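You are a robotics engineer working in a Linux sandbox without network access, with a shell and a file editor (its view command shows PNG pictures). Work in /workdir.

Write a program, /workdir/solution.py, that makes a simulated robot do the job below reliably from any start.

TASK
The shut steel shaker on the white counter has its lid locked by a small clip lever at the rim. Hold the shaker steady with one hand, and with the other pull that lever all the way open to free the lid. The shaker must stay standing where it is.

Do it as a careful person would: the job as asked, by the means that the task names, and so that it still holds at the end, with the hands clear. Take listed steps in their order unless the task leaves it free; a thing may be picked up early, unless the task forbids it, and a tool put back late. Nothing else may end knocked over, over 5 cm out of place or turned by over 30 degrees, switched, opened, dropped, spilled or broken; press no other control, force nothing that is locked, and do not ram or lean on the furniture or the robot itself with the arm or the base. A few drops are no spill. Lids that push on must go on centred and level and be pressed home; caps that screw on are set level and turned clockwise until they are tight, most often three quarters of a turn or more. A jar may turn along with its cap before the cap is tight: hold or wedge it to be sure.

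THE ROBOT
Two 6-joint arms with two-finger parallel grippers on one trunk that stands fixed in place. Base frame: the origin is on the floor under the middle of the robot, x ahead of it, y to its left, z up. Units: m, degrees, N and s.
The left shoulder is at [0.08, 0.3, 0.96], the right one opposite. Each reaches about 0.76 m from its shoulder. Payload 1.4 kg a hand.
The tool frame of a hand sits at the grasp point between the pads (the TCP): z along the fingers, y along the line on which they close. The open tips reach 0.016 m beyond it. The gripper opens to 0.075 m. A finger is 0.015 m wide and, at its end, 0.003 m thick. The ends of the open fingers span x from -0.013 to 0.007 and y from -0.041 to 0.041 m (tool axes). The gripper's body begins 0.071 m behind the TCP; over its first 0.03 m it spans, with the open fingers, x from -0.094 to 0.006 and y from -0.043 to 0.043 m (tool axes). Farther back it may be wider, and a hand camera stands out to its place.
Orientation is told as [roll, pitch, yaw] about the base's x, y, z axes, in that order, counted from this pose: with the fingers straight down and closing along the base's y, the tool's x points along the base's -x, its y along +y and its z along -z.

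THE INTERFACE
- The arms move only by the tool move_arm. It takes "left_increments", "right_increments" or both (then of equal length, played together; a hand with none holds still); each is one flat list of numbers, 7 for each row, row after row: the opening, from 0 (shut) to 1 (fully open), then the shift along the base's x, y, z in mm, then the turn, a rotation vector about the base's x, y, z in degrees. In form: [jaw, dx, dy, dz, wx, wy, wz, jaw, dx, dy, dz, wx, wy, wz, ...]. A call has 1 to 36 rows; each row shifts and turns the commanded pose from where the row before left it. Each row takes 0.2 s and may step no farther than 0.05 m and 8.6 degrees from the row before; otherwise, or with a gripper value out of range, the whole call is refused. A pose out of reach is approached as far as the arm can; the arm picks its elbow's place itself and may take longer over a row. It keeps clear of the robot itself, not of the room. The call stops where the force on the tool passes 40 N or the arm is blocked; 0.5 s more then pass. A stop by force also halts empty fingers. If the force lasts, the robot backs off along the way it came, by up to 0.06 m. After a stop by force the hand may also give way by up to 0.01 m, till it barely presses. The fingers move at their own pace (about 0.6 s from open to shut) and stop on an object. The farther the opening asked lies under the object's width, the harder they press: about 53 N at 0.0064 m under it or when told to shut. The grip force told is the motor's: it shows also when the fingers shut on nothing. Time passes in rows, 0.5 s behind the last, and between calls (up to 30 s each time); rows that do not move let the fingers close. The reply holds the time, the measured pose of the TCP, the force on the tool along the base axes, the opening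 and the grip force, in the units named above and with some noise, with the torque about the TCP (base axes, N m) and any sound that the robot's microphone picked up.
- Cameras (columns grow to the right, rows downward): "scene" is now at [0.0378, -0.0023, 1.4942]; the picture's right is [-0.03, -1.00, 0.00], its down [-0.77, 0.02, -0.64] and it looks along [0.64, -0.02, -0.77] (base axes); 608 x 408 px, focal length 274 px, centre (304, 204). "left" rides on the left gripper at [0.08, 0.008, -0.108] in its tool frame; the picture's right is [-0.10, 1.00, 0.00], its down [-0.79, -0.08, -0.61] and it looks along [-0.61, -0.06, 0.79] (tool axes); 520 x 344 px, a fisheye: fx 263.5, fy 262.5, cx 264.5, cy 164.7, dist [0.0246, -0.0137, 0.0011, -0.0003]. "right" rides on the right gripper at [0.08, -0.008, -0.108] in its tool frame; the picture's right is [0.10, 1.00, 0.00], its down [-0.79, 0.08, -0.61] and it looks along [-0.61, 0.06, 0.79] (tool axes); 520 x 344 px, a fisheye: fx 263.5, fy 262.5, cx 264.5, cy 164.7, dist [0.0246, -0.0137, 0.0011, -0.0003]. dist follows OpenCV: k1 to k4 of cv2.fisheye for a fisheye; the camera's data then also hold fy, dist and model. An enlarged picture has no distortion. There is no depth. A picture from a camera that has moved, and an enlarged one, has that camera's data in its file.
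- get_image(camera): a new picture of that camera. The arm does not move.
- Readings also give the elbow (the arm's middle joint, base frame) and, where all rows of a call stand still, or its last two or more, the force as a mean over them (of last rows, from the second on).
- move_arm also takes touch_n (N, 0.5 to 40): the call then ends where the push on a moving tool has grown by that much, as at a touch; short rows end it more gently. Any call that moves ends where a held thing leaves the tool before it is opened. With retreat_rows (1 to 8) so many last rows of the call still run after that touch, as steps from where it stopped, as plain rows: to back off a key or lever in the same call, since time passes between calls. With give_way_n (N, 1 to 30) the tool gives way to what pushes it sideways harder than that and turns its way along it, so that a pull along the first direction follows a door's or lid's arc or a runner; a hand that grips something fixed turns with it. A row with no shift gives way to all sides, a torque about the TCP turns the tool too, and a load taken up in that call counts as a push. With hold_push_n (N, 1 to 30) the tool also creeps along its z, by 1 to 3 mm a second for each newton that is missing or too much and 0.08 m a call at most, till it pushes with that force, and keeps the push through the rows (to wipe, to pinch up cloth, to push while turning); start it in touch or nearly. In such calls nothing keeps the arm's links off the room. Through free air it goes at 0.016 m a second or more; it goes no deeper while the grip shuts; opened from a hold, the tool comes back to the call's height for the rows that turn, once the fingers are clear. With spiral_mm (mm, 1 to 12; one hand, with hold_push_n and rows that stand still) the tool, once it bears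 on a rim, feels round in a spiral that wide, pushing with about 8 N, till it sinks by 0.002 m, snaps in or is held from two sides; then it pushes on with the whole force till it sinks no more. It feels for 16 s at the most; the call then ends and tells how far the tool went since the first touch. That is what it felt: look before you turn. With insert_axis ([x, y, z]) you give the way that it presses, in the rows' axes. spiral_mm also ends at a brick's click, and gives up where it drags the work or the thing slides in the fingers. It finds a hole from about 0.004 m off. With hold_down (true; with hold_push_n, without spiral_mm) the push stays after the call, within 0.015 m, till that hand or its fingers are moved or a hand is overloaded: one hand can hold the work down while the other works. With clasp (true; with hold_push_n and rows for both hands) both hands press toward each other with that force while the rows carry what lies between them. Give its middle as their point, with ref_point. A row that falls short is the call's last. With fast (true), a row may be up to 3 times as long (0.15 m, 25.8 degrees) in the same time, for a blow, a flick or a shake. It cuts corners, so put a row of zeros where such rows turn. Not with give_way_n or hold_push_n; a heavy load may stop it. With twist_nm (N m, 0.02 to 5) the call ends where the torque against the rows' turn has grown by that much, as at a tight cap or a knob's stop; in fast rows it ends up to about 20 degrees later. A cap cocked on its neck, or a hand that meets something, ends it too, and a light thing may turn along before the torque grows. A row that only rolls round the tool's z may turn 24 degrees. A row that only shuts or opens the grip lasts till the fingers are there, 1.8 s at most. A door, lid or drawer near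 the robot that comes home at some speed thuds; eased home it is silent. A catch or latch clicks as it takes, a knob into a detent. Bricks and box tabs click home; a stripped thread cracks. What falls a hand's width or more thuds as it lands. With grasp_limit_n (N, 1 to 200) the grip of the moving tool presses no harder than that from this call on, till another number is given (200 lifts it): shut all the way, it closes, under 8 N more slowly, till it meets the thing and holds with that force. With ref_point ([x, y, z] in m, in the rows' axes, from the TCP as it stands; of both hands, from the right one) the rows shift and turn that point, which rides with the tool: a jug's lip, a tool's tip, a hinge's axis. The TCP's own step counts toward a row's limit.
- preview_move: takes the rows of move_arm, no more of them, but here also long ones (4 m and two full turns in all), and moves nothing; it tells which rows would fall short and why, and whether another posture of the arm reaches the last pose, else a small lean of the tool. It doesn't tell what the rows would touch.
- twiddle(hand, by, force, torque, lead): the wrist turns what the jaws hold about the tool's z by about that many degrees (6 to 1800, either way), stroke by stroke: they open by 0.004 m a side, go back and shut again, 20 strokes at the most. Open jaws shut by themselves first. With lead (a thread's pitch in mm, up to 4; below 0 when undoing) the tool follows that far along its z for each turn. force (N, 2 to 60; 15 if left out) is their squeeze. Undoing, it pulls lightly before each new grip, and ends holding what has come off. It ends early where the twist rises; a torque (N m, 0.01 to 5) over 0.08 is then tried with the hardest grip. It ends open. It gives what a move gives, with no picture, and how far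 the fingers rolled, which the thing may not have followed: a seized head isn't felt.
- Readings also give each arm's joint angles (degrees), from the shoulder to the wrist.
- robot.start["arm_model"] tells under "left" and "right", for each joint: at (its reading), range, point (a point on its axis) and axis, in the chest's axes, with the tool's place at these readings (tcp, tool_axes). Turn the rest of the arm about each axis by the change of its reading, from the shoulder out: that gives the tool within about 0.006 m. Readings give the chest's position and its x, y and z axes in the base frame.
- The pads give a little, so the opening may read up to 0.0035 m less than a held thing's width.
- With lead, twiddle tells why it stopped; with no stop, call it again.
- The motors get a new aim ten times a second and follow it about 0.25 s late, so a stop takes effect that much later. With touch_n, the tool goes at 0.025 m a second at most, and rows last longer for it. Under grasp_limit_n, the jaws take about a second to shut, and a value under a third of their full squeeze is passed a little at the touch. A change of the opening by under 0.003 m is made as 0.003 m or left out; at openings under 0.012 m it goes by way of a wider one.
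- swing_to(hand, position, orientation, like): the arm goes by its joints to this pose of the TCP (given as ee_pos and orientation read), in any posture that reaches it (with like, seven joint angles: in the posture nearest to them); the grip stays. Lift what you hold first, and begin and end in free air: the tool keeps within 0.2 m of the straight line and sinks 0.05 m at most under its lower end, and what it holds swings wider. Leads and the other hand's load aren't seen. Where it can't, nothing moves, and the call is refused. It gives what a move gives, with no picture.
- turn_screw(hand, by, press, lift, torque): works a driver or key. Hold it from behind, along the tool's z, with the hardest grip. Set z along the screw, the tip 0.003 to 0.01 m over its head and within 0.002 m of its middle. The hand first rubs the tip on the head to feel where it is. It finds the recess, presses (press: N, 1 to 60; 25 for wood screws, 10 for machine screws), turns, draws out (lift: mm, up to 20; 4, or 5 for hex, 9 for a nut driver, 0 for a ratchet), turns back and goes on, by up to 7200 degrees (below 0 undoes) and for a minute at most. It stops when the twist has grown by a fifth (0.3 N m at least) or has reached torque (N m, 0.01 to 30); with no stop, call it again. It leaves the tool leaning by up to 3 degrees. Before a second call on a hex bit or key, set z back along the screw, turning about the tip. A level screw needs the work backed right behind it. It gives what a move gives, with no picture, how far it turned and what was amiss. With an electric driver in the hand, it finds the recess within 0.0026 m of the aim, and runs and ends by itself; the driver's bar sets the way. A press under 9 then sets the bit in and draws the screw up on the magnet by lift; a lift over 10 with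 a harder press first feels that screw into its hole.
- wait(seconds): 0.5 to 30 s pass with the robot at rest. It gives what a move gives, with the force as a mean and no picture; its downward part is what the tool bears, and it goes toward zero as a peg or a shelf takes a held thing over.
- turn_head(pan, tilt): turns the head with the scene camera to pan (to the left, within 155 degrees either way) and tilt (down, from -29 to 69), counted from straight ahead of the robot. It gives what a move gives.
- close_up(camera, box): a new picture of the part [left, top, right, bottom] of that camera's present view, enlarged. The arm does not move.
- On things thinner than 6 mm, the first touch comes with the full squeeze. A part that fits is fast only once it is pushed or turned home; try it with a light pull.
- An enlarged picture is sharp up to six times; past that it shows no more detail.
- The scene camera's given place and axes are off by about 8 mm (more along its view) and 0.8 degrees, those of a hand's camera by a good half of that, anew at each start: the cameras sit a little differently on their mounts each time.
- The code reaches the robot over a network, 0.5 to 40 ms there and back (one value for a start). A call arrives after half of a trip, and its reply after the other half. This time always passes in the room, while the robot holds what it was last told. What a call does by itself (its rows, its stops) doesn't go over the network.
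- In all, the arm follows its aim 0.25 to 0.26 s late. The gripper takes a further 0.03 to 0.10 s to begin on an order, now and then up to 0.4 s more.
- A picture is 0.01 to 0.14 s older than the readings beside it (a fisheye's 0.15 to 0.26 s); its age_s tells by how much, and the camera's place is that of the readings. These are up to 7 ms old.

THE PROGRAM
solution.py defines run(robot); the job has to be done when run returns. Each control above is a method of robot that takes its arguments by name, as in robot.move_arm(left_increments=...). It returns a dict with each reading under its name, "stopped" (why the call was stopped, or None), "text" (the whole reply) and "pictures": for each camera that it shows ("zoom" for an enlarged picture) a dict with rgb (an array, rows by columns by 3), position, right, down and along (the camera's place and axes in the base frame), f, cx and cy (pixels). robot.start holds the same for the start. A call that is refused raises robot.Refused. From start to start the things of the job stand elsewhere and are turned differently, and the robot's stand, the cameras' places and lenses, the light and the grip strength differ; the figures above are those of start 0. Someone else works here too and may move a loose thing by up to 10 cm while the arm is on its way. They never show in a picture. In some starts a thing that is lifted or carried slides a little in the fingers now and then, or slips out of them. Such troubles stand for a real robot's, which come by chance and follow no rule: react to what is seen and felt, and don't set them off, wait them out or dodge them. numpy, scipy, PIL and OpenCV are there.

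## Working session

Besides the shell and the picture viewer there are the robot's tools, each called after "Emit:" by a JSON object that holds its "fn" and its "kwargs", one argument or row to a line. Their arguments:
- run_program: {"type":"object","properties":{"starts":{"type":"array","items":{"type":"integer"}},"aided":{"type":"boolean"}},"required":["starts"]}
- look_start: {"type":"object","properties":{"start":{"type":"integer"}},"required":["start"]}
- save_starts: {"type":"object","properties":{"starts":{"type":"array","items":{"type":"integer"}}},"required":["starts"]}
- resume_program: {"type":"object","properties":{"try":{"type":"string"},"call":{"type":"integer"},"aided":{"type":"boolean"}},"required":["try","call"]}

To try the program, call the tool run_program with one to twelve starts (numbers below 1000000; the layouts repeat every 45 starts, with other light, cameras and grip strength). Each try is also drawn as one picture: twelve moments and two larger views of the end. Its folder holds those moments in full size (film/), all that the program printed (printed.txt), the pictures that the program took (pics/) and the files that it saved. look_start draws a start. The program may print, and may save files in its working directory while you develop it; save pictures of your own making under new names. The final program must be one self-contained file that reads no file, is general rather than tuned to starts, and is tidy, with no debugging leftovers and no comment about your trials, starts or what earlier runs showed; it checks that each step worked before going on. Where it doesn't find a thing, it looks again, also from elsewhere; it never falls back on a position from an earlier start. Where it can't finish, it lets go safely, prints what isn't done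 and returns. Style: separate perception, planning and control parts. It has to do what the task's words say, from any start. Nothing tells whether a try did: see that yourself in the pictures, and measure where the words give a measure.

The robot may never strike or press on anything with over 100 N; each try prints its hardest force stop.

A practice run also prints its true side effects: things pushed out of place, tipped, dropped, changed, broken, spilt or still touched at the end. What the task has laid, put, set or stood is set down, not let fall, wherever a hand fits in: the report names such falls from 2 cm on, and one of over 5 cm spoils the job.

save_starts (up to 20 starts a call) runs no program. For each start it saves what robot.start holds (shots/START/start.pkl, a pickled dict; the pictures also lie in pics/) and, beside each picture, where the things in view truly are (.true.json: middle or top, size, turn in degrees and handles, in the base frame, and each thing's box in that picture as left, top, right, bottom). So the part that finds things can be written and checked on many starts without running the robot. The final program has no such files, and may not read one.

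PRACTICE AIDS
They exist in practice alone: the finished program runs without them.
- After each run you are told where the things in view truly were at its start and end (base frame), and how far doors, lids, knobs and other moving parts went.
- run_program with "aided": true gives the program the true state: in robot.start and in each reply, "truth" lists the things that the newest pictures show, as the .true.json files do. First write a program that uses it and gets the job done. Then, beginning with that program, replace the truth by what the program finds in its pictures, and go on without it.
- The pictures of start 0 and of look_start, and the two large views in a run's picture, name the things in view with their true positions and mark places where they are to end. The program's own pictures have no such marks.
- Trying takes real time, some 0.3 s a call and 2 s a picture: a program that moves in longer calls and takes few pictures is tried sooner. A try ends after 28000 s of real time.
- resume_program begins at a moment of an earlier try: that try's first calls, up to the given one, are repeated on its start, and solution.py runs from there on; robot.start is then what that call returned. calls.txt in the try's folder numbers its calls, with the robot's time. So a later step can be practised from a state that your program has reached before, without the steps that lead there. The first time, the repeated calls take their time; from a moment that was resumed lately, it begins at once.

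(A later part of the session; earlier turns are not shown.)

```bash
cd /workdir; sed -n 420,820p solution.py
```

```text
    for _ in range(count):
        found.append(places[scores.argmax()])
        scores[np.linalg.norm(places - found[-1], axis=1) < 0.06] = -np.inf
    return found


def lever_angle(view, pose):
    """How far the lever stands open. It shows best from the side or from above."""
    eye = pose.inverse().apply(view.eye)

    def support(angle):
        edges = outline(eye, angle)
        return view.support(edges.where(edges.parts == LEVER).placed(pose), view.fine)

    return float(np.clip(max(np.arange(-3, LEVER_TRAVEL + 5, 0.5), key=support), 0, LEVER_TRAVEL))


def fit_anew(view, place):
    """The pose of a shaker that stands near `place`, turned any way, and the fit's score."""
    pose = Matcher(view, parts=(BODY,)).search(standing(place, 0.0), 70, (0.95, 1, 1.05), (0,), 2)
    matcher = Matcher(view, parts=(BODY, FITTING))
    turns = [pose @ standing(np.zeros(3), turn) for turn in range(0, 360, 3)]
    scores = np.array([view.support(matcher.edges(t).placed(t), view.broad) for t in turns])
    peaks = np.flatnonzero((scores >= np.roll(scores, 1)) & (scores >= np.roll(scores, -1)))
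    pose = max((matcher.refine(turns[k]) for k in peaks[np.argsort(-scores[peaks])][:4]),
               key=matcher.score)
    return pose, matcher.score(pose)


def on_counter(pose, eye):
    """A fitted pose, slid along the line of sight till it stands upright on the counter."""
    middle = pose.apply(0.09 * EZ)
    middle = eye + (middle - eye) * (COUNTER_HEIGHT + 0.09 - eye[2]) / (middle[2] - eye[2])
    return standing(middle - 0.09 * EZ, bearing(pose.R[:, 0]))


def track(view, guess, lever, wide):
    """The shaker's pose in a view from close by, and the fit's score. `lever` may be None."""
    matcher = Matcher(view, parts=(BODY, FITTING)) if lever is None else Matcher(view, lever)
    if wide:
        pose = matcher.search(guess, 150, np.linspace(0.82, 1.18, 13), np.linspace(-12, 12, 13), 12)
    else:
        pose = matcher.search(guess, 50, (0.96, 1, 1.04), (-1.5, 0, 1.5), 6)
    return pose, matcher.score(pose)


FINGER_CORNER = np.array([0.0055, 0.0393, 0.0152])  # tool frame, jaws fully open
FINGER_OUTLINE = np.array([
    (-0.0160, 0.0375, 0.0028), (-0.0024, 0.0375, 0.0150), (0.0047, 0.0375, 0.0150),
    FINGER_CORNER, (0.0056, 0.0401, 0.0150), (0.0085, 0.0434, -0.0160)])


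def camera_error(view, hand):
    """Where a hand's camera truly sits less where it is told to, in the tool frame.

    The dark, open fingertips serve as marks. None if they do not show clearly.
    """
    grey = view.log_image.mean(2)
    slopes = np.array([cv2.Sobel(grey, cv2.CV_32F, 1, 0), cv2.Sobel(grey, cv2.CV_32F, 0, 1)]) / 8
    slopes /= np.linalg.norm(slopes, axis=0) + 0.03
    corners, rays = [], []
    for side in (-1, 1):
        path = FINGER_OUTLINE * (1, side, 1)
        edges = Edges.join([Edges.line(a, b, 0.0005) for a, b in zip(path, path[1:])]).placed(hand)
        pixels, normals, _ = view.trace(edges.points, edges.tangents)
        normals *= np.sign(((pixels - pixels.mean(0)) * normals).sum())
        score, shift = best_shift(slopes, np.repeat(pixels, 2, axis=0), (0, 1) * len(pixels),
                                  normals.ravel(), round(0.13 * view.focal[0]))
        if score < 0.3:
            return None
        corners.append(hand.apply(FINGER_CORNER * (1, side, 1)))
        rays.append(view.ray(view.project(corners[-1]) + shift))
    across = [np.eye(3) - np.outer(ray, ray) for ray in rays]
    eye = np.linalg.solve(sum(across), sum(a @ corner for a, corner in zip(across, corners)))
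    misfit = max(norm(a @ (corner - eye)) for a, corner in zip(across, corners))
    return hand.R.T @ (eye - view.eye) if misfit < 0.0015 and norm(eye - view.eye) < 0.025 else None


# ---------------------------------------------------------------------------
# Planning
# ---------------------------------------------------------------------------

JOINT_STIFFNESS = np.array([80.0, 80.0, 80.0, 10.0, 10.0, 10.0])  # N m per radian
JOINT_MARGINS = np.array([4.0, 4.0, 12.0, 4.0, 4.0, 4.0])
ELBOW, LEAST_BEND = 2, 22.0  # an elbow that is stretched farther may flip over and lock
OFFSET_SPREADS = np.radians([1.0, 0.5, 0.7, 3.0, 1.5, 2.5])  # of the joints' true zeros
SIGHT_SPREADS = np.array([0.003, 0.012, 0.012])  # of a seen height (m) and lean (radians)
JAW_TRAVEL = 0.075
FINGERTIP = 0.015  # beyond the TCP
FINGER_ROUNDING = 0.0015
FINGER_BALLS = (  # x, y beyond the pad, z and radius, in the tool frame
    (0.0, 0.002, 0.008, 0.008), (-0.006, 0.005, -0.02, 0.017), (-0.008, 0.010, -0.05, 0.021),
    (-0.045, 0.005, -0.055, 0.02), (-0.08, 0.002, -0.062, 0.016))
HAND_BALLS = (  # rail, motor, wrist, camera
    *((x, y, -0.08, 0.027) for x in (-0.018, -0.07) for y in (-0.024, 0.024)),
    (-0.044, 0.0, -0.12, 0.035), (-0.044, 0.0, -0.17, 0.05), (-0.044, 0.0, -0.24, 0.055),
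    (0.035, 0.0, -0.115, 0.012), (0.08, 0.0, -0.115, 0.018))
HAND_CLEARANCE = 0.008
COUNTER_CLEARANCE = 0.02
ROUTE_CLEARANCE = 0.07
ROUTE_MARGIN = 12.0  # degrees that every joint keeps from its ends on the way
ROUTE_HEIGHTS = (0.0, 1.13, 1.18, 1.23)  # least heights of a travelling hand, in order of choice
SAFE_HEIGHTS = ROUTE_HEIGHTS[2:]  # these clear the shaker wherever it stands

LOOKOUT_DISTANCES = (0.11, 0.09, 0.07, 0.05)
LOOKOUT_RISES = (0, 10, 20)
NEAR, CLEAR = 0.018, 0.035  # distances from which a hand closes in, and may turn

HOLD_PLACES = (48, 55, 62, 70, 78, 85, 92, 100)
HOLD_SLANTS = (0, -10, -20, 10, 20)
HOLD_DIPS = (4, 8, 12, 16, 20, 25)
HOLD_ROLL = 90.0

PINCH_OPENING = 0.035
PINCH_POINT = np.array([0.066, 0.0, 0.162])
PINCH_DEPTH = 0.016
CATCH_RADIUS = 0.0595  # fingertips farther in would close on the lid's catch
FIRST_DIPS = (10, 14, 6, 18, 2, 22, 26)
LATER_DIPS = (20, 25, 30, 35, 15, 10, 5)
DETENT_PASSED = 7.0
FIRST_SWING = 20.0
OVERSWING = 6.0


class Kinematics:
    """One arm's joints, from the model that the robot gives. Angles in degrees."""

    def __init__(self, start, side):
        model = start["arm_model"][side]
        chest = Pose(orthonormal(start["chest axes"]), np.array(start["chest position"]))
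        self.driven = np.linalg.norm(model["axis"], axis=1) > 0.5
        self.rest = np.array(model["at"])[self.driven]
        self.range = np.array(model["range"], float)[self.driven].T
        self.range[0, ELBOW] = max(self.range[0, ELBOW], LEAST_BEND)
        self.low, self.high = self.range
        self.offsets = np.zeros(6)  # true angles less read ones
        self.points = chest.apply(model["point"])[self.driven]
        self.axes = unit(np.array(model["axis"])[self.driven]) @ chest.R.T
        self.tool = chest @ Pose(orthonormal(model["tool_axes"]), np.array(model["tcp"]))

    def forward(self, angles):
        """The tool's pose and its Jacobian (per radian)."""
        motion, points, axes = IDENTITY, [], []
        for point, axis, change in zip(self.points, self.axes, angles + self.offsets - self.rest):
            points.append(motion.apply(point))
            axes.append(motion.R @ axis)
            motion = motion @ IDENTITY.turned(change * axis, point)
        tool = motion @ self.tool
        return tool, np.c_[np.cross(axes, tool.p - points), axes].T

    def calibrate(self, angles, seen):
        """Finds the offsets at which a shaker, `seen` from the tool, stands on the counter."""
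        spread = np.diag(OFFSET_SPREADS ** 2)
        for _ in range(3):
            tool, jacobian = self.forward(angles)
            shaker = tool @ seen
            middle = shaker.apply(UPPER_MIDDLE)
            rise = jacobian[2] + np.cross(jacobian[3:].T, middle - tool.p)[:, 2]
            slope = np.vstack([rise, jacobian[3:5]])
            error = np.r_[(UPPER_MIDDLE - middle)[2] + COUNTER_HEIGHT,
                          np.cross(shaker.R[:, 2], EZ)[:2]] + slope @ np.radians(self.offsets)
            weights = np.linalg.solve(slope @ spread @ slope.T + np.diag(SIGHT_SPREADS ** 2), error)
            self.offsets = np.degrees(spread @ slope.T @ weights)
        self.low = self.range[0] - np.minimum(self.offsets, 0)
        self.high = self.range[1] - np.maximum(self.offsets, 0)

    def nearest(self, target, angles, margin=0.0):
        """The joint angles, `margin` inside their ranges, that come nearest to a pose."""
        low, high = self.low + margin, self.high - margin
        weights = np.repeat([1.0, 0.1], 3)
        angles = np.clip(angles, low, high)
        for _ in range(40):
            tool, jacobian = self.forward(angles)
            shift, turn = tool.step_to(target)
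            error, jacobian = weights * np.r_[shift, np.radians(turn)], weights[:, None] * jacobian
            jacobian *= np.where(error @ jacobian > 0, angles < high, angles > low)
            damping = (1e-6 + 0.5 * error @ error) * np.eye(6)
            step = np.degrees(np.linalg.solve(jacobian.T @ jacobian + damping, error @ jacobian))
            angles = np.clip(angles + step, low, high)
            if np.abs(step).max() < 0.005:
                break
        return angles

    def reaches(self, target):
        """Whether a pose can be taken with every joint well inside its range."""
        angles = self.nearest(target, self.rest, JOINT_MARGINS)
        shift, turn = self.forward(angles)[0].step_to(target)
        return norm(shift) < 0.0005 and norm(turn) < 0.2

    def loaded(self, angles, force):
        """What the soft joints must be told so that, at `angles`, the tool exerts this force."""
        return angles + np.degrees(self.forward(angles)[1][:3].T @ force / JOINT_STIFFNESS)


def hand_spheres(hands, opening):
    """Centres and radii of balls that cover a hand in each of these poses."""
    balls = np.array([(x, side * (opening / 2 + y), z, radius) for side in (-1, 1)
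                      for x, y, z, radius in FINGER_BALLS] + list(HAND_BALLS))
    return np.vstack([np.c_[hand.apply(balls[:, :3]), balls[:, 3]] for hand in hands])


def gap_between(one, other):
    distances = np.linalg.norm(one[:, None, :3] - other[None, :, :3], axis=-1)
    return float((distances - one[:, None, 3] - other[None, :, 3]).min())


def gap_to_shaker(balls):
    """The least distance from balls, given in the shaker's frame, to it and its fittings."""
    outside = np.c_[np.hypot(balls[:, 0], balls[:, 1]) - OVERALL_RADIUS, balls[:, 2] - LID_TOP]
    return float((np.linalg.norm(np.maximum(outside, 0), axis=1) - balls[:, 3]).min())


def pinch_pose(lever, dip):
    """A hand whose fingertips cover the sides of the lever's tab and plate, but not the lid."""
    hand = hand_pose(lever_motion(lever).apply(PINCH_POINT), 180.0, dip)
    depth = min(PINCH_DEPTH, (hand.p[0] - CATCH_RADIUS) / np.cos(np.radians(dip)))
    return hand.backed(FINGERTIP - depth)


def hold_pose(place, slant, dip, roll):
    """An open hand with one fingertip on the wall at bearing `place`, the other on the lid."""
    lower = rot(place * EZ) @ (WALL_RADIUS * EX)
    hand = hand_pose(lower, place + 180.0 + slant, dip, roll)
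    span = JAW_TRAVEL * hand.R[:, 1] * np.sign(hand.R[2, 1])
    upper = lower + span
    lift = np.interp(norm(upper[:2]), *LID_PROFILE) - upper[2]
    return hand.shifted(span / 2 + lift * EZ).backed(FINGERTIP + FINGER_ROUNDING)


def lifted_pose(side):
    """A hand higher than the counter, but still short of it."""
    return hand_pose((0.28, 0.34 * SIDES[side], 1.04), 0.0, 82.0)


def ready_pose(side, swing):
    """A hand high over the counter's edge, whose camera sees its fingertips against the counter."""
    return hand_pose((0.36, 0.34 * SIDES[side], 1.14), (10 + swing) * SIDES[side], 60.0)


def parked_pose(side):
    """A hand well clear of the shaker and out of the head's line of sight."""
    return hand_pose((0.32, 0.36 * SIDES[side], 1.18), 10 * SIDES[side], 35.0)


@dataclass(frozen=True)
class Stroke:
    """One grip on the lever, in the shaker's frame, and how far the wrist can swing it."""
    pinch: Pose
    swing: float


@dataclass(frozen=True)
class Plan:
    """Which hand does what. Poses are in the shaker's frame."""
    holder: str
    puller: str
    hold: Pose
    lookouts: dict


class Planner:
    """Chooses hand poses. `frames` tells for each arm where it finds the shaker."""

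    def __init__(self, kinematics, frames):
        self.kinematics, self.frames = kinematics, frames
        self.rises = LOOKOUT_RISES

    def vary_lookouts(self):
        """Makes the hands look from another height next time."""
        self.rises = np.roll(self.rises, -1)

    def reaches(self, side, hand):
        return self.kinematics[side].reaches(self.frames[side] @ hand)

    def feasible(self, side, hand):
        balls = hand_spheres([hand], PINCH_OPENING)
        return (balls[:, 2] - balls[:, 3]).min() > COUNTER_CLEARANCE and self.reaches(side, hand)

    def stroke(self, side, lever):
        """The best grip on the lever at this opening, or None."""
        wanted = FIRST_SWING if lever < DETENT_PASSED else LEVER_TRAVEL + OVERSWING - lever
        strokes = []
        for dip in FIRST_DIPS if lever < DETENT_PASSED else LATER_DIPS:
            pinch, swing = pinch_pose(lever, dip), 0.0
            if not (self.feasible(side, pinch) and self.feasible(side, pinch.backed(CLEAR))):
                continue
            while swing < wanted and self.feasible(side, lever_motion(swing + 4) @ pinch):
                swing += 4
            strokes.append(Stroke(pinch, min(swing, wanted)))
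            if swing >= wanted:
                break
        best = max(strokes, key=lambda stroke: stroke.swing, default=None)
        return best if best and best.swing >= min(wanted, 8) else None

    def lookout(self, side, hand):
        """A pose well back from `hand`, from which its camera sees the shaker, or None."""
        for distance, rise in product(LOOKOUT_DISTANCES, self.rises):
            pose = hand.turned(rise * unit(np.cross(EZ, hand.R[:, 2])), hand.p).backed(distance)
            if self.feasible(side, pose):
                return pose
        return None

    def route(self, side, start, goal, heights):
        """Joint angles that lead from `start` to `goal`, round or over the shaker if need be."""
        kinematics, to_shaker = self.kinematics[side], self.frames[side].inverse()

        def gap(stations):
            hands = [to_shaker @ kinematics.forward(angles)[0]
                     for a, b in zip(stations, stations[1:]) for angles in np.linspace(a, b, 12)]
            return gap_to_shaker(hand_spheres(hands, JAW_TRAVEL))

        def raised(angles, height):
            hand = kinematics.forward(angles)[0]
            if hand.p[2] >= height:
                return angles
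            return kinematics.nearest(hand.shifted((height - hand.p[2]) * EZ), angles, ROUTE_MARGIN)

        routes = [[start, raised(start, height), raised(goal, height), goal] for height in heights]
        enough = min(ROUTE_CLEARANCE, gap([start, start]), gap([goal, goal])) - 0.01
        return max(routes, key=lambda route: min(gap(route), enough))[1:]

    def holds(self, side):
        """Holds that this arm reaches and that leave room for the other hand, with their costs."""
        turn = -SIDES[side]
        other_hand = hand_spheres([pinch_pose(lever, dip).backed(distance) for lever, dip, distance
                                   in product((0, 25, 50), (-10, 10, 30), (0, 0.04, 0.08, 0.12))],
                                  PINCH_OPENING)
        choices = sorted((abs(dip - 25) + abs(slant) + 0.3 * abs(place - 85), place, slant, dip)
                         for place, slant, dip in product(HOLD_PLACES, HOLD_SLANTS, HOLD_DIPS))
        for cost, place, slant, dip in choices:
            hold = hold_pose(turn * place, turn * slant, dip, turn * HOLD_ROLL)
            balls = hand_spheres([hold.backed(d) for d in (0, 0.04, 0.08)], JAW_TRAVEL)
            if gap_between(balls, other_hand) > HAND_CLEARANCE and self.reaches(side, hold):
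                yield cost, hold

    def plan(self, lever, pullers):
        """The best way to share the work, or None if the shaker is out of reach."""
        plans = []
        for puller in pullers:
            holder = next(side for side in SIDES if side != puller)
            stroke = self.stroke(puller, lever)
            front = stroke and self.lookout(puller, stroke.pinch)
            for cost, hold in self.holds(holder) if front else ():
                if flank := self.lookout(holder, hold):
                    plans.append((cost, Plan(holder, puller, hold, {holder: flank, puller: front})))
                    break
        return min(plans, key=lambda item: item[0])[1] if plans else None


# ---------------------------------------------------------------------------
# Control
# ---------------------------------------------------------------------------

MAX_ROWS = 36
TRAVEL, STEADY, CREEP = (0.03, 6.0), (0.01, 3.0), (0.005, 2.0)  # greatest shift and turn of a row
STATION_SPACING = (0.04, 8.0)
STILL = 0.0006  # how far a hand at rest may creep in half a second
PRESS = 7.0  # N
FULL_SQUEEZE, SOFT_SQUEEZE = 200, 35  # N; the soft grip slips at the lever's stop
GREATEST_LAG = (0.075, 12.0)  # shift and turn by which a hand may trail its command
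FINGERTIP_BOX = [140, 80, 390, 220]


class Setback(Exception):
    """A step did not work: the hands have to let go and begin again."""


class Arm:
    """One arm's readings, what it was last told, and how it and its camera err."""

    def __init__(self, start, side):
        self.side = side
        self.nominal = Kinematics(start, side)  # the arm as it is read and commanded
        self.kinematics = Kinematics(start, side)  # the arm as it truly is, once calibrated
        self.read(start)
        self.command, self.jaw = self.reading, 1.0
        self.first_pose, self.first_view = self.reading, View(start["pictures"][side])
        self.camera_error = np.zeros(3)
        self.lags = np.zeros((2, 6))  # by how much each joint trails when it falls, and rises

    def read(self, reply):
        turn = Rotation.from_euler("xyz", reply[f"{self.side}_orientation"], degrees=True)
        self.reading = Pose(turn.as_matrix() @ FINGERS_DOWN, np.array(reply[f"{self.side}_ee_pos"]))
        self.opening = reply[f"{self.side}_opening"]
        angles = np.array(reply[f"{self.side}_joint angles"])[self.nominal.driven]
        self.angles = self.nominal.nearest(self.reading, angles)

    @property
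    def pose(self):
        return self.kinematics.forward(self.angles)[0]

    def angles_for(self, pose):
        return self.kinematics.nearest(pose, self.angles)

    @property
    def told(self):
        return self.nominal.nearest(self.command, self.angles)

    def learn_lags(self, before):
        lag, change = self.told - self.angles, self.angles - before
        self.lags = np.where([change < -0.15, change > 0.15], lag, self.lags)
```

```bash
cd /workdir; sed -n 820,1200p solution.py
```

```text
        self.lags = np.where([change < -0.15, change > 0.15], lag, self.lags)

    def aim(self, goal):
        """What to tell the joints so that they come to rest at `goal` in spite of friction."""
        error, told = goal - self.angles, self.told
        way = np.sign(error) * (np.abs(error) > 0.04)
        play = way * (np.where(way > 0, self.lags[1], self.lags[0]) - (told - self.angles))
        return told + np.abs(way) * error + way * np.clip(play, 0.0, 1.5)

    def poses_along(self, stations, pace):
        """Commands, one a row, that lead evenly through these joint angles."""
        fine, last = [], self.told
        for station in np.clip(stations, self.nominal.low + 1, self.nominal.high - 1):
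            count = max(1, int(np.abs(station - last).max() / (pace[1] / 16)))
            fine += [self.nominal.forward(angles)[0]
                     for angles in np.linspace(last, station, count + 1)[1:]]
            last = station
        poses = [self.command]
        for pose, following in zip(fine, fine[1:]):
            shift, turn = poses[-1].step_to(following)
            if norm(shift) > pace[0] or norm(turn) > pace[1]:
                poses.append(pose)
        return poses[1:] + fine[-1:]

    def rows(self, poses):
        """The increments that lead the command through these poses."""
        steps = (last.step_to(pose) for last, pose in zip([self.command, *poses], poses))
        return [float(v) for shift, turn in steps for v in (self.jaw, *(1000 * shift), *turn)]


class Body:
    """The robot's motions and cameras."""

    def __init__(self, robot):
        self.robot = robot
        self.arms = {side: Arm(robot.start, side) for side in SIDES}

    def read(self, reply):
        for arm in self.arms.values():
            arm.read(reply)

    def play(self, paths, rest=0, **options):
        """Leads arms along lists of poses, then lets them rest for some rows."""
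        count = max(map(len, paths.values())) + rest
        for first in range(0, count, MAX_ROWS):
            rows = range(first, min(count, first + MAX_ROWS))
            parts = {arm: [path[min(k, len(path) - 1)] for k in rows]
                     for arm, path in paths.items()}
            increments = {f"{arm.side}_increments": arm.rows(part) for arm, part in parts.items()}
            reply = self.robot.move_arm(**increments, **options)
            self.read(reply)
            if reply["stopped"] or "out of reach" in reply["text"]:
                for arm in self.arms.values() if reply["stopped"] else parts:
                    arm.command = arm.reading
                raise Setback(reply["stopped"] or "a pose was out of reach")
            for arm, part in parts.items():
                arm.command = part[-1]

    def come_to_rest(self):
        """Waits till the soft arms stand still, so that pictures agree with the readings."""
        for _ in range(8):
            before = {arm: arm.reading.p for arm in self.arms.values()}
            self.read(self.robot.wait(seconds=0.5))
            if all(norm(arm.reading.p - place) < STILL for arm, place in before.items()):
                break

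    def drive(self, routes, pace):
        """Leads arms through lists of joint angles, till they stand still."""
        self.play({arm: arm.poses_along(route, pace) for arm, route in routes.items()}, rest=1)
        self.come_to_rest()

    def glide(self, goals, pace):
        """Leads free hands in straight lines, with no regard to their lag."""
        self.play({arm: straight_line(arm.command, goal, pace) for arm, goal in goals.items()})

    def settle(self, arm, target, tolerance, pace=CREEP):
        """Brings a free hand straight to within `tolerance` of a pose, along each of its axes."""
        for _ in range(10):
            if within(arm.pose, target, tolerance):
                break
            before, line = arm.angles, straight_line(arm.pose, target, STATION_SPACING)
            self.drive({arm: [arm.aim(arm.angles_for(pose)) for pose in line]}, pace)
            arm.learn_lags(before)

    def press_down(self, arm, target):
        """Has the soft arm bear down at a pose, as hard as it can without counting as blocked."""
        goal = arm.aim(arm.angles_for(target))
        for force in np.arange(PRESS, 0, -0.25):
            told = arm.kinematics.loaded(goal, -force * EZ)
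            shift, turn = target.step_to(arm.kinematics.forward(told)[0])
            if norm(shift) < GREATEST_LAG[0] and norm(turn) < GREATEST_LAG[1]:
                break
        self.drive({arm: [told]}, STEADY)

    def narrow(self, arm, by):
        """Closes the jaws a little, while the upper fingertip keeps its place and its load."""
        arm.jaw -= by / JAW_TRAVEL
        self.play({arm: [arm.command.shifted(by / 2 * EZ)]})

    def set_jaws(self, arm, opening, squeeze=FULL_SQUEEZE):
        arm.jaw = opening / JAW_TRAVEL
        self.play({arm: [arm.command]}, rest=3, grasp_limit_n=squeeze)

    def calibrate_camera(self, arm):
        """Finds where the hand's camera truly sits; False if its fingertips do not show."""
        picture = self.robot.close_up(camera=arm.side, box=FINGERTIP_BOX)["pictures"]["zoom"]
        error = camera_error(View(picture), arm.reading)
        if error is not None:
            arm.camera_error = error
        return error is not None

    def turn_head(self, pan, tilt):
        self.robot.turn_head(pan=pan, tilt=tilt)

    def scene_view(self):
        return View(self.robot.get_image(camera="scene")["pictures"]["scene"])

    def close_up(self, camera, box, correction=IDENTITY):
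        if box is None:
            raise Setback(f"the shaker is outside the view of the {camera} camera")
        return View(self.robot.close_up(camera=camera, box=box)["pictures"]["zoom"], correction)

    def hand_view(self, arm, centre, radius):
        centre = (arm.first_pose @ arm.pose.inverse()).apply(centre)
        correction = arm.pose.shifted(arm.pose.R @ arm.camera_error) @ arm.reading.inverse()
        return self.close_up(arm.side, arm.first_view.box_round(centre, radius), correction)


# ---------------------------------------------------------------------------
# The job
# ---------------------------------------------------------------------------

ATTEMPTS = 5
GRIPS = 8
HEAD_TURNS = ((0, 45), (20, 48), (-20, 48), (0, 60))
LEAST_SCORE, SURE_SCORE = 0.16, 0.19  # of a fit that is to be believed, and beyond doubt
ARRIVED = (0.05, 0.05, 0.05)  # tolerances along the tool's axes
ROUGH = (0.01, 0.01, 0.01)
COARSE = (0.004, 0.003, 0.003)
FINE = (0.0025, 0.0015, 0.0008)
HOLD_TOLERANCE = (0.02, 0.02, 0.012)
PINCH_TOLERANCE = (0.006, 0.004, 0.003)
SEATING = 0.0013  # how far the lower fingertip is moved towards the wall at a time
LEAST_JAW_STEP, NARROWEST_HOLD = 0.0032, 0.048
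SWING_STEP = 14.0
WIDTH_TOLERANCE = 0.0025
GREATEST_TILT = 3.5
LEVER_OPEN, LEVER_NEARLY_OPEN = LEVER_TRAVEL - 1, LEVER_TRAVEL - 4


class Job:
    def __init__(self, robot):
        self.body = Body(robot)
        self.arms = self.body.arms
        self.frames = {}  # the shaker's pose as each arm finds it
        self.planner = Planner({side: self.arms[side].kinematics for side in SIDES}, self.frames)
        self.holder = self.puller = None  # arms that are close to the shaker
        self.lever, self.lever_touched = 0.0, False

    def get_ready(self):
        """Lifts the hands over the counter and calibrates their cameras."""
        self.body.glide({arm: lifted_pose(side) for side, arm in self.arms.items()}, TRAVEL)
        pending = list(self.arms.values())
        for swing in (0, 20, -20):
            if pending:
                self.body.drive({arm: [arm.angles_for(ready_pose(arm.side, swing))]
                                 for arm in pending}, TRAVEL)
                pending = [arm for arm in pending if not self.body.calibrate_camera(arm)]
        for arm in pending:
            print(f"The {arm.side} camera does not show its fingertips; its given place is used.")

    def survey(self):
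        """The standing shaker's pose and its lever's angle, as the head sees them."""
        for turn in (None, *HEAD_TURNS):
            if turn:
                self.body.turn_head(*turn)
            wide = self.body.scene_view()
            for place in likely_places(wide):
                view = self.body.close_up("scene", wide.box_round(place + 0.09 * EZ, 0.13))
                pose, score = fit_anew(view, place)
                if score > LEAST_SCORE:
                    return on_counter(pose, view.eye), lever_angle(view, pose)
        raise Setback("the shaker was not found")

    def look(self, arm, wide=False, lever_known=True):
        """Finds the shaker anew with a hand's camera, near where that arm expects it."""
        guess, lever = self.frames[arm.side], self.lever if lever_known else None
        view = self.body.hand_view(arm, guess.apply(0.125 * EZ), 0.14 if wide else 0.095)
        pose, score = track(view, guess, lever, wide)
        if score < SURE_SCORE and not wide:
            pose, score = max((pose, score), track(view, guess, lever, True), key=lambda f: f[1])
        shift = norm(pose.apply(UPPER_MIDDLE) - guess.apply(UPPER_MIDDLE))
        if score < LEAST_SCORE or shift > (0.1 if wide else 0.025):
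            raise Setback(f"the {arm.side} hand does not see the shaker where it was")
        self.frames[arm.side] = pose
        return view

    def calibrate_joints(self, arm):
        """Corrects an arm's model by its last sight of the freely standing shaker."""
        seen = arm.pose.inverse() @ self.frames[arm.side]
        arm.kinematics.calibrate(arm.angles, seen)
        self.frames[arm.side] = arm.pose @ seen

    def read_lever(self):
        """Measures the lever's angle from the side, with the holding hand's camera."""
        view = self.look(self.holder, lever_known=False)
        self.lever = lever_angle(view, self.frames[self.holder.side])

    def place(self, arm, hand, tolerance, pace=CREEP):
        """Brings a hand to a pose in the shaker's frame, and looks from there."""
        self.body.settle(arm, self.frames[arm.side] @ hand, tolerance, pace)
        self.look(arm)

    def is_at(self, arm, hand, tolerance):
        return within(arm.pose, self.frames[arm.side] @ hand, tolerance)

    def travel(self, goals, heights):
        """Takes both hands to poses in the base frame, clear of the shaker."""
        routes = {arm: self.planner.route(side, arm.angles, arm.angles_for(goals[side]), heights)
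                  for side, arm in self.arms.items()}
        self.body.drive(routes, TRAVEL)
        for side, arm in self.arms.items():
            if not within(arm.pose, goals[side], ARRIVED):
                raise Setback(f"the {side} hand did not arrive")

    def make_plan(self, pullers):
        plan = self.planner.plan(self.lever, pullers)
        if plan is None:
            raise Setback("the shaker is out of reach")
        return plan

    def approach(self, shaker):
        """Brings both hands to where they see the shaker, and plans by what they see."""
        self.frames.update(dict.fromkeys(SIDES, shaker))
        plan = self.make_plan(SIDES)
        self.arms[plan.holder].jaw = 1.0
        self.arms[plan.puller].jaw = PINCH_OPENING / JAW_TRAVEL
        for wide in (True, False):
            self.travel({side: self.frames[side] @ lookout
                         for side, lookout in plan.lookouts.items()}, ROUTE_HEIGHTS)
            for arm in self.arms.values():
                self.look(arm, wide)
                self.calibrate_joints(arm)
            plan = self.make_plan([plan.puller])
        return plan

    def hold(self, plan):
        """Presses one fingertip on the lid and seats the other against the wall."""
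        arm = self.holder = self.arms[plan.holder]
        hover = plan.hold.shifted(0.005 * EZ)
        self.place(arm, hover.backed(0.05), COARSE, TRAVEL)
        self.place(arm, hover.backed(NEAR), COARSE)
        self.place(arm, hover.backed(0.002), (0.002, 0.002, 0.001))
        self.body.press_down(arm, self.frames[arm.side] @ plan.hold)
        self.look(arm)
        self.secure_hold(plan)

    def secure_hold(self, plan):
        """Checks that the lid bears the hand, and snugs its lower fingertip up to the wall."""
        arm = self.holder
        if not self.is_at(arm, plan.hold, HOLD_TOLERANCE):
            raise Setback("the holding hand does not rest on the shaker")
        room = arm.opening - NARROWEST_HOLD
        if room > LEAST_JAW_STEP:
            self.body.narrow(arm, max(LEAST_JAW_STEP, min(SEATING / -plan.hold.R[2, 2], room / 3)))

    def next_stroke(self):
        stroke = self.planner.stroke(self.puller.side, self.lever)
        if stroke is None:
            raise Setback("the lever is out of reach")
        return stroke

    def pinch(self, depth):
        """Closes the jaws on the lever's sides; returns the stroke that is possible from there."""
        arm = self.puller
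        self.place(arm, self.next_stroke().pinch.backed(CLEAR), COARSE, (0.015, 5.0))
        stroke = self.next_stroke()
        self.place(arm, stroke.pinch.backed(NEAR), COARSE)
        hand = stroke.pinch.backed(-depth)
        for _ in range(3):
            self.place(arm, hand, FINE)
            if self.is_at(arm, hand, 1.5 * np.array(FINE)):
                break
        if not self.is_at(arm, hand, PINCH_TOLERANCE):
            raise Setback("the fingers do not get round the lever")
        self.lever_touched = True
        self.body.set_jaws(arm, 0.0, FULL_SQUEEZE if self.lever < DETENT_PASSED else SOFT_SQUEEZE)
        return stroke

    def swing(self, angle):
        """Turns the hand, and the lever with it, about the lever's pivot."""
        arm, frame = self.puller, self.frames[self.puller.side]
        hand = frame.inverse() @ arm.pose
        route = [arm.aim(arm.angles_for(frame @ lever_motion(part) @ hand))
                 for part in np.linspace(0, angle, 2 + int(abs(angle) / 3))[1:]]
        self.body.drive({arm: route}, CREEP)

    def pull(self, plan, stroke):
        """Swings the pinched lever step by step, and sets the shaker down if it tips along."""
        arm, steps = self.puller, int(np.ceil(stroke.swing / SWING_STEP))
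        upright = self.frames[arm.side]
        for _ in range(steps):
            self.secure_hold(plan)
            self.swing(stroke.swing / steps)
            self.look(arm, lever_known=False)
            tilt = upright.step_to(self.frames[arm.side])[1] @ upright.R[:, 1]
            if tilt > GREATEST_TILT:
                self.swing(-tilt)
                break

    def back_off(self, arm, distance, pace=CREEP):
        self.body.settle(arm, arm.pose.backed(distance), ROUGH, pace)

    def open_lever(self, plan):
        """Grips and swings, again and again, till the lever stands at its stop."""
        if self.lever_touched:
            self.read_lever()
        arm = self.puller = self.arms[plan.puller]
        self.place(arm, self.next_stroke().pinch.backed(0.06), COARSE, TRAVEL)
        depth = 0.0
        for _ in range(GRIPS):
            stroke, before = self.pinch(depth), self.lever
            misfit = arm.opening - LEVER_WIDTH
            if gripped := abs(misfit) < WIDTH_TOLERANCE:
                self.pull(plan, stroke)
            self.body.set_jaws(arm, PINCH_OPENING)
            self.back_off(arm, CLEAR)
            self.read_lever()
            swung_home = gripped and before + stroke.swing > LEVER_TRAVEL + OVERSWING / 2
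            goes_no_farther = min(before, self.lever) >= LEVER_NEARLY_OPEN
            if swung_home and (self.lever >= LEVER_OPEN or goes_no_farther):
                return
            self.look(arm)
            if misfit > WIDTH_TOLERANCE:
                depth -= 0.0015
            else:
                depth = depth + 0.001 if self.lever < DETENT_PASSED else 0.0
        raise Setback("the lever does not open")

    def withdraw(self):
        """Lets go, the lever first, and takes both hands well away."""
        if arm := self.puller:
            self.body.set_jaws(arm, PINCH_OPENING)
            self.back_off(arm, CLEAR, STEADY)
            self.puller = None
        if arm := self.holder:
            self.body.set_jaws(arm, JAW_TRAVEL)
            lifted = arm.angles_for(arm.pose.shifted(0.008 * EZ).backed(0.003))
            self.body.drive({arm: [lifted + arm.lags.mean(0)]}, STEADY)
            self.back_off(arm, 2 * CLEAR, STEADY)
            self.holder = None
        self.travel({side: parked_pose(side) for side in SIDES}, SAFE_HEIGHTS)

    def run(self):
        """Works till the head sees the lever open, or the hands have twice found it so."""
        openings = 0
        for attempts_left in range(ATTEMPTS, -1, -1):
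            try:
                if self.frames:
                    self.withdraw()
                else:
                    self.get_ready()
                shaker, lever = self.survey()
                if openings > 1 or (openings and lever >= LEVER_NEARLY_OPEN):
                    return "Done: the lever is open, the shaker stands and the hands are clear."
                if attempts_left:
                    self.lever = lever if self.lever_touched else 0.0
                    plan = self.approach(shaker)
                    self.hold(plan)
                    self.open_lever(plan)
                    openings += 1
            except (Setback, self.body.robot.Refused) as trouble:
                print(f"Setback: {trouble}")
                self.planner.vary_lookouts()
        return "Not done: the lever was not seen fully open with the hands clear."


def run(robot):
    print(Job(robot).run())
```

Emit:
{"fn": "run_program", "kwargs": {
  "starts": [20000,20001,20002,20003,20004,20005,20006,20007,20008,20009,20010,20011],
  "aided": false
}}

```text
start 20000: the program ran to its end; ended at 156 s after 112 calls; force stops 0; side effects: none; picture: runs/049_start20000/film.png
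truly, at the start (base frame, m): front steel shaker middle [0.567, 0.025, 0.982], turned -177.0 degrees; front steel shaker clip middle [0.53, 0.074, 1.05], turned to 0.0 degrees (shut 0.0, open 50.0); front steel shaker lid middle [0.567, 0.031, 1.058], turned to -0.0 degrees (shut 0.0, open 105.0)
truly, at the end (base frame, m): front steel shaker middle [0.57, 0.028, 0.982], turned -176.0 degrees; front steel shaker clip middle [0.52, 0.09, 1.039], turned to 50.0 degrees (shut 0.0, open 50.0); front steel shaker lid middle [0.57, 0.034, 1.058], turned to -0.0 degrees (shut 0.0, open 105.0)
truly, parts that move: front steel shaker clip turns from 0 (shut) to 50 (open) degrees: 0 at the start, 0 to 50 on the way, 50 at the end; front steel shaker lid turns from 0 (shut) to 105 (open) degrees: -0 at the start, -0 to -0 on the way, -0 at the end
Done: the lever is open, the shaker stands and the hands are clear.

start 20001: the program ran to its end; ended at 158 s after 111 calls; force stops 0; side effects: none; picture: runs/049_start20001/film.png
truly, at the start (base frame, m): front steel shaker middle [0.564, -0.025, 0.982], turned -56.0 degrees; front steel shaker clip middle [0.542, -0.082, 1.05], turned to 0.0 degrees (shut 0.0, open 50.0); front steel shaker lid middle [0.559, -0.028, 1.058], turned to -0.0 degrees (shut 0.0, open 105.0)
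truly, at the end (base frame, m): front steel shaker middle [0.568, -0.026, 0.982], turned -58.0 degrees; front steel shaker clip middle [0.538, -0.1, 1.039], turned to 50.0 degrees (shut 0.0, open 50.0); front steel shaker lid middle [0.563, -0.03, 1.058], turned to -0.0 degrees (shut 0.0, open 105.0)
truly, parts that move: front steel shaker clip turns from 0 (shut) to 50 (open) degrees: 0 at the start, 0 to 50 on the way, 50 at the end; front steel shaker lid turns from 0 (shut) to 105 (open) degrees: -0 at the start, -0 to -0 on the way, -0 at the end
Done: the lever is open, the shaker stands and the hands are clear.

start 20002: the program ran to its end; ended at 153 s after 110 calls; force stops 0; side effects: none; picture: runs/049_start20002/film.png
truly, at the start (base frame, m): front steel shaker middle [0.567, 0.011, 0.982], turned -81.0 degrees; front steel shaker clip middle [0.522, -0.032, 1.05], turned to 0.0 degrees (shut 0.0, open 50.0); front steel shaker lid middle [0.561, 0.01, 1.058], turned to -0.0 degrees (shut 0.0, open 105.0)
truly, at the end (base frame, m): front steel shaker middle [0.569, 0.006, 0.982], turned -82.0 degrees; front steel shaker clip middle [0.511, -0.049, 1.039], turned to 50.0 degrees (shut 0.0, open 50.0); front steel shaker lid middle [0.563, 0.005, 1.058], turned to -0.0 degrees (shut 0.0, open 105.0)
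truly, parts that move: front steel shaker clip turns from 0 (shut) to 50 (open) degrees: 0 at the start, 0 to 50 on the way, 50 at the end; front steel shaker lid turns from 0 (shut) to 105 (open) degrees: -0 at the start, -0 to -0 on the way, -0 at the end
Done: the lever is open, the shaker stands and the hands are clear.

start 20003: the program ran to its end; ended at 146 s after 102 calls; force stops 0; side effects: none; picture: runs/049_start20003/film.png
truly, at the start (base frame, m): front steel shaker middle [0.604, -0.01, 0.982], turned -110.0 degrees; front steel shaker clip middle [0.545, -0.025, 1.05], turned to 0.0 degrees (shut 0.0, open 50.0); front steel shaker lid middle [0.599, -0.008, 1.058], turned to -0.0 degrees (shut 0.0, open 105.0)
truly, at the end (base frame, m): front steel shaker middle [0.604, -0.013, 0.982], turned -111.0 degrees; front steel shaker clip middle [0.527, -0.032, 1.039], turned to 50.0 degrees (shut 0.0, open 50.0)
truly, parts that move: front steel shaker clip turns from 0 (shut) to 50 (open) degrees: 0 at the start, 0 to 50 on the way, 50 at the end; front steel shaker lid turns from 0 (shut) to 105 (open) degrees: -0 at the start, -0 to -0 on the way, -0 at the end
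Done: the lever is open, the shaker stands and the hands are clear.

start 20004: the program ran to its end; ended at 141 s after 98 calls; force stops 0; side effects: none; picture: runs/049_start20004/film.png
truly, at the start (base frame, m): front steel shaker middle [0.502, -0.175, 0.982], turned 162.0 degrees; front steel shaker clip middle [0.485, -0.116, 1.05], turned to 0.0 degrees (shut 0.0, open 50.0); front steel shaker lid middle [0.504, -0.17, 1.058], turned to -0.0 degrees (shut 0.0, open 105.0)
truly, at the end (base frame, m): front steel shaker middle [0.508, -0.171, 0.982], turned 165.0 degrees; front steel shaker clip middle [0.48, -0.096, 1.039], turned to 49.7 degrees (shut 0.0, open 50.0); front steel shaker lid middle [0.509, -0.165, 1.058], turned to -0.0 degrees (shut 0.0, open 105.0)
truly, parts that move: front steel shaker clip turns from 0 (shut) to 50 (open) degrees: 0 at the start, 0 to 50 on the way, 49.7 at the end; front steel shaker lid turns from 0 (shut) to 105 (open) degrees: -0 at the start, -0 to -0 on the way, -0 at the end
Done: the lever is open, the shaker stands and the hands are clear.

start 20005: the program ran to its end; ended at 191 s after 136 calls; force stops 0; side effects: none; picture: runs/049_start20005/film.png
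truly, at the start (base frame, m): front steel shaker middle [0.636, -0.124, 0.982], turned -145.0 degrees; front steel shaker clip middle [0.578, -0.103, 1.05], turned to 0.0 degrees (shut 0.0, open 50.0)
truly, at the end (base frame, m): front steel shaker middle [0.638, -0.119, 0.982], turned -145.0 degrees; front steel shaker clip middle [0.563, -0.093, 1.039], turned to 50.0 degrees (shut 0.0, open 50.0); front steel shaker lid middle [0.634, -0.115, 1.058], turned to -0.0 degrees (shut 0.0, open 105.0)
truly, parts that move: front steel shaker clip turns from 0 (shut) to 50 (open) degrees: 0 at the start, 0 to 50 on the way, 50 at the end; front steel shaker lid turns from 0 (shut) to 105 (open) degrees: -0 at the start, -0 to -0 on the way, -0 at the end
Done: the lever is open, the shaker stands and the hands are clear.

start 20006: the program ran to its end; ended at 224 s after 169 calls; force stops 0; side effects: none; picture: runs/049_start20006/film.png
truly, at the start (base frame, m): front steel shaker middle [0.628, 0.078, 0.982], turned -51.0 degrees; front steel shaker clip middle [0.611, 0.019, 1.05], turned to 0.0 degrees (shut 0.0, open 50.0); front steel shaker lid middle [0.624, 0.074, 1.058], turned to -0.0 degrees (shut 0.0, open 105.0)
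truly, at the end (base frame, m): front steel shaker middle [0.633, 0.076, 0.982], turned -52.0 degrees; front steel shaker clip middle [0.61, -0.001, 1.039], turned to 50.0 degrees (shut 0.0, open 50.0); front steel shaker lid middle [0.628, 0.072, 1.058], turned to -0.0 degrees (shut 0.0, open 105.0)
truly, parts that move: front steel shaker clip turns from 0 (shut) to 50 (open) degrees: 0 at the start, 0 to 50 on the way, 50 at the end; front steel shaker lid turns from 0 (shut) to 105 (open) degrees: -0 at the start, -0 to -0 on the way, -0 at the end
Done: the lever is open, the shaker stands and the hands are clear.

start 20007: the program ran to its end; ended at 138 s after 95 calls; force stops 0; side effects: none; picture: runs/049_start20007/film.png
truly, at the start (base frame, m): front steel shaker middle [0.617, 0.057, 0.982], turned -162.0 degrees; front steel shaker clip middle [0.568, 0.094, 1.05], turned to 0.0 degrees (shut 0.0, open 50.0); front steel shaker lid middle [0.615, 0.062, 1.058], turned to -0.0 degrees (shut 0.0, open 105.0)
truly, at the end (base frame, m): front steel shaker middle [0.62, 0.062, 0.982], turned -160.0 degrees; front steel shaker clip middle [0.554, 0.107, 1.039], turned to 50.0 degrees (shut 0.0, open 50.0); front steel shaker lid middle [0.618, 0.068, 1.058], turned to -0.0 degrees (shut 0.0, open 105.0)
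truly, parts that move: front steel shaker clip turns from 0 (shut) to 50 (open) degrees: 0 at the start, 0 to 50 on the way, 50 at the end; front steel shaker lid turns from 0 (shut) to 105 (open) degrees: -0 at the start, -0 to -0 on the way, -0 at the end
Done: the lever is open, the shaker stands and the hands are clear.

start 20008: the program ran to its end; ended at 202 s after 150 calls; force stops 0; side effects: none; picture: runs/049_start20008/film.png
truly, at the start (base frame, m): front steel shaker middle [0.536, 0.196, 0.982], turned -106.0 degrees; front steel shaker clip middle [0.478, 0.177, 1.05], turned to 0.0 degrees (shut 0.0, open 50.0); front steel shaker lid middle [0.531, 0.198, 1.058], turned to -0.0 degrees (shut 0.0, open 105.0)
truly, at the end (base frame, m): front steel shaker middle [0.537, 0.191, 0.982], turned -106.0 degrees; front steel shaker clip middle [0.462, 0.165, 1.039], turned to 50.0 degrees (shut 0.0, open 50.0); front steel shaker lid middle [0.531, 0.193, 1.058], turned to -0.0 degrees (shut 0.0, open 105.0)
truly, parts that move: front steel shaker clip turns from 0 (shut) to 50 (open) degrees: 0 at the start, 0 to 50 on the way, 50 at the end; front steel shaker lid turns from 0 (shut) to 105 (open) degrees: -0 at the start, -0 to -0 on the way, -0 at the end
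Done: the lever is open, the shaker stands and the hands are clear.

start 20009: the program ran to its end; ended at 156 s after 110 calls; force stops 0; side effects: none; picture: runs/049_start20009/film.png
truly, at the start (base frame, m): front steel shaker middle [0.651, 0.098, 0.982], turned -177.0 degrees; front steel shaker clip middle [0.613, 0.147, 1.05], turned to 0.0 degrees (shut 0.0, open 50.0); front steel shaker lid middle [0.651, 0.104, 1.058], turned to -0.0 degrees (shut 0.0, open 105.0)
truly, at the end (base frame, m): front steel shaker middle [0.656, 0.103, 0.982], turned -174.0 degrees; front steel shaker clip middle [0.603, 0.163, 1.039], turned to 50.0 degrees (shut 0.0, open 50.0); front steel shaker lid middle [0.655, 0.109, 1.058], turned to -0.0 degrees (shut 0.0, open 105.0)
truly, parts that move: front steel shaker clip turns from 0 (shut) to 50 (open) degrees: 0 at the start, 0 to 50 on the way, 50 at the end; front steel shaker lid turns from 0 (shut) to 105 (open) degrees: -0 at the start, -0 to -0 on the way, -0 at the end
Done: the lever is open, the shaker stands and the hands are clear.

start 20010: the program ran to its end; ended at 134 s after 94 calls; force stops 0; side effects: none; picture: runs/049_start20010/film.png
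truly, at the start (base frame, m): front steel shaker middle [0.587, 0.026, 0.982], turned -98.0 degrees; front steel shaker clip middle [0.532, -0.001, 1.05], turned to 0.0 degrees (shut 0.0, open 50.0); front steel shaker lid middle [0.581, 0.027, 1.058], turned to -0.0 degrees (shut 0.0, open 105.0)
truly, at the end (base frame, m): front steel shaker middle [0.588, 0.02, 0.982], turned -98.0 degrees; front steel shaker clip middle [0.517, -0.016, 1.039], turned to 50.0 degrees (shut 0.0, open 50.0); front steel shaker lid middle [0.582, 0.021, 1.058], turned to -0.0 degrees (shut 0.0, open 105.0)
truly, parts that move: front steel shaker clip turns from 0 (shut) to 50 (open) degrees: 0 at the start, 0 to 50 on the way, 50 at the end; front steel shaker lid turns from 0 (shut) to 105 (open) degrees: -0 at the start, -0 to -0 on the way, -0 at the end
Done: the lever is open, the shaker stands and the hands are clear.

start 20011: the program ran to its end; ended at 162 s after 120 calls; force stops 0; side effects: none; picture: runs/049_start20011/film.png
truly, at the start (base frame, m): front steel shaker middle [0.518, 0.004, 0.982], turned -132.0 degrees; front steel shaker clip middle [0.457, 0.012, 1.05], turned to 0.0 degrees (shut 0.0, open 50.0); front steel shaker lid middle [0.514, 0.008, 1.058], turned to -0.0 degrees (shut 0.0, open 105.0)
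truly, at the end (base frame, m): front steel shaker middle [0.518, 0.008, 0.982], turned -131.0 degrees; front steel shaker clip middle [0.438, 0.015, 1.039], turned to 50.0 degrees (shut 0.0, open 50.0); front steel shaker lid middle [0.513, 0.012, 1.058], turned to -0.0 degrees (shut 0.0, open 105.0)
truly, parts that move: front steel shaker clip turns from 0 (shut) to 50 (open) degrees: 0 at the start, 0 to 50 on the way, 50 at the end; front steel shaker lid turns from 0 (shut) to 105 (open) degrees: -0 at the start, -0 to -0 on the way, -0 at the end
Done: the lever is open, the shaker stands and the hands are clear.
```

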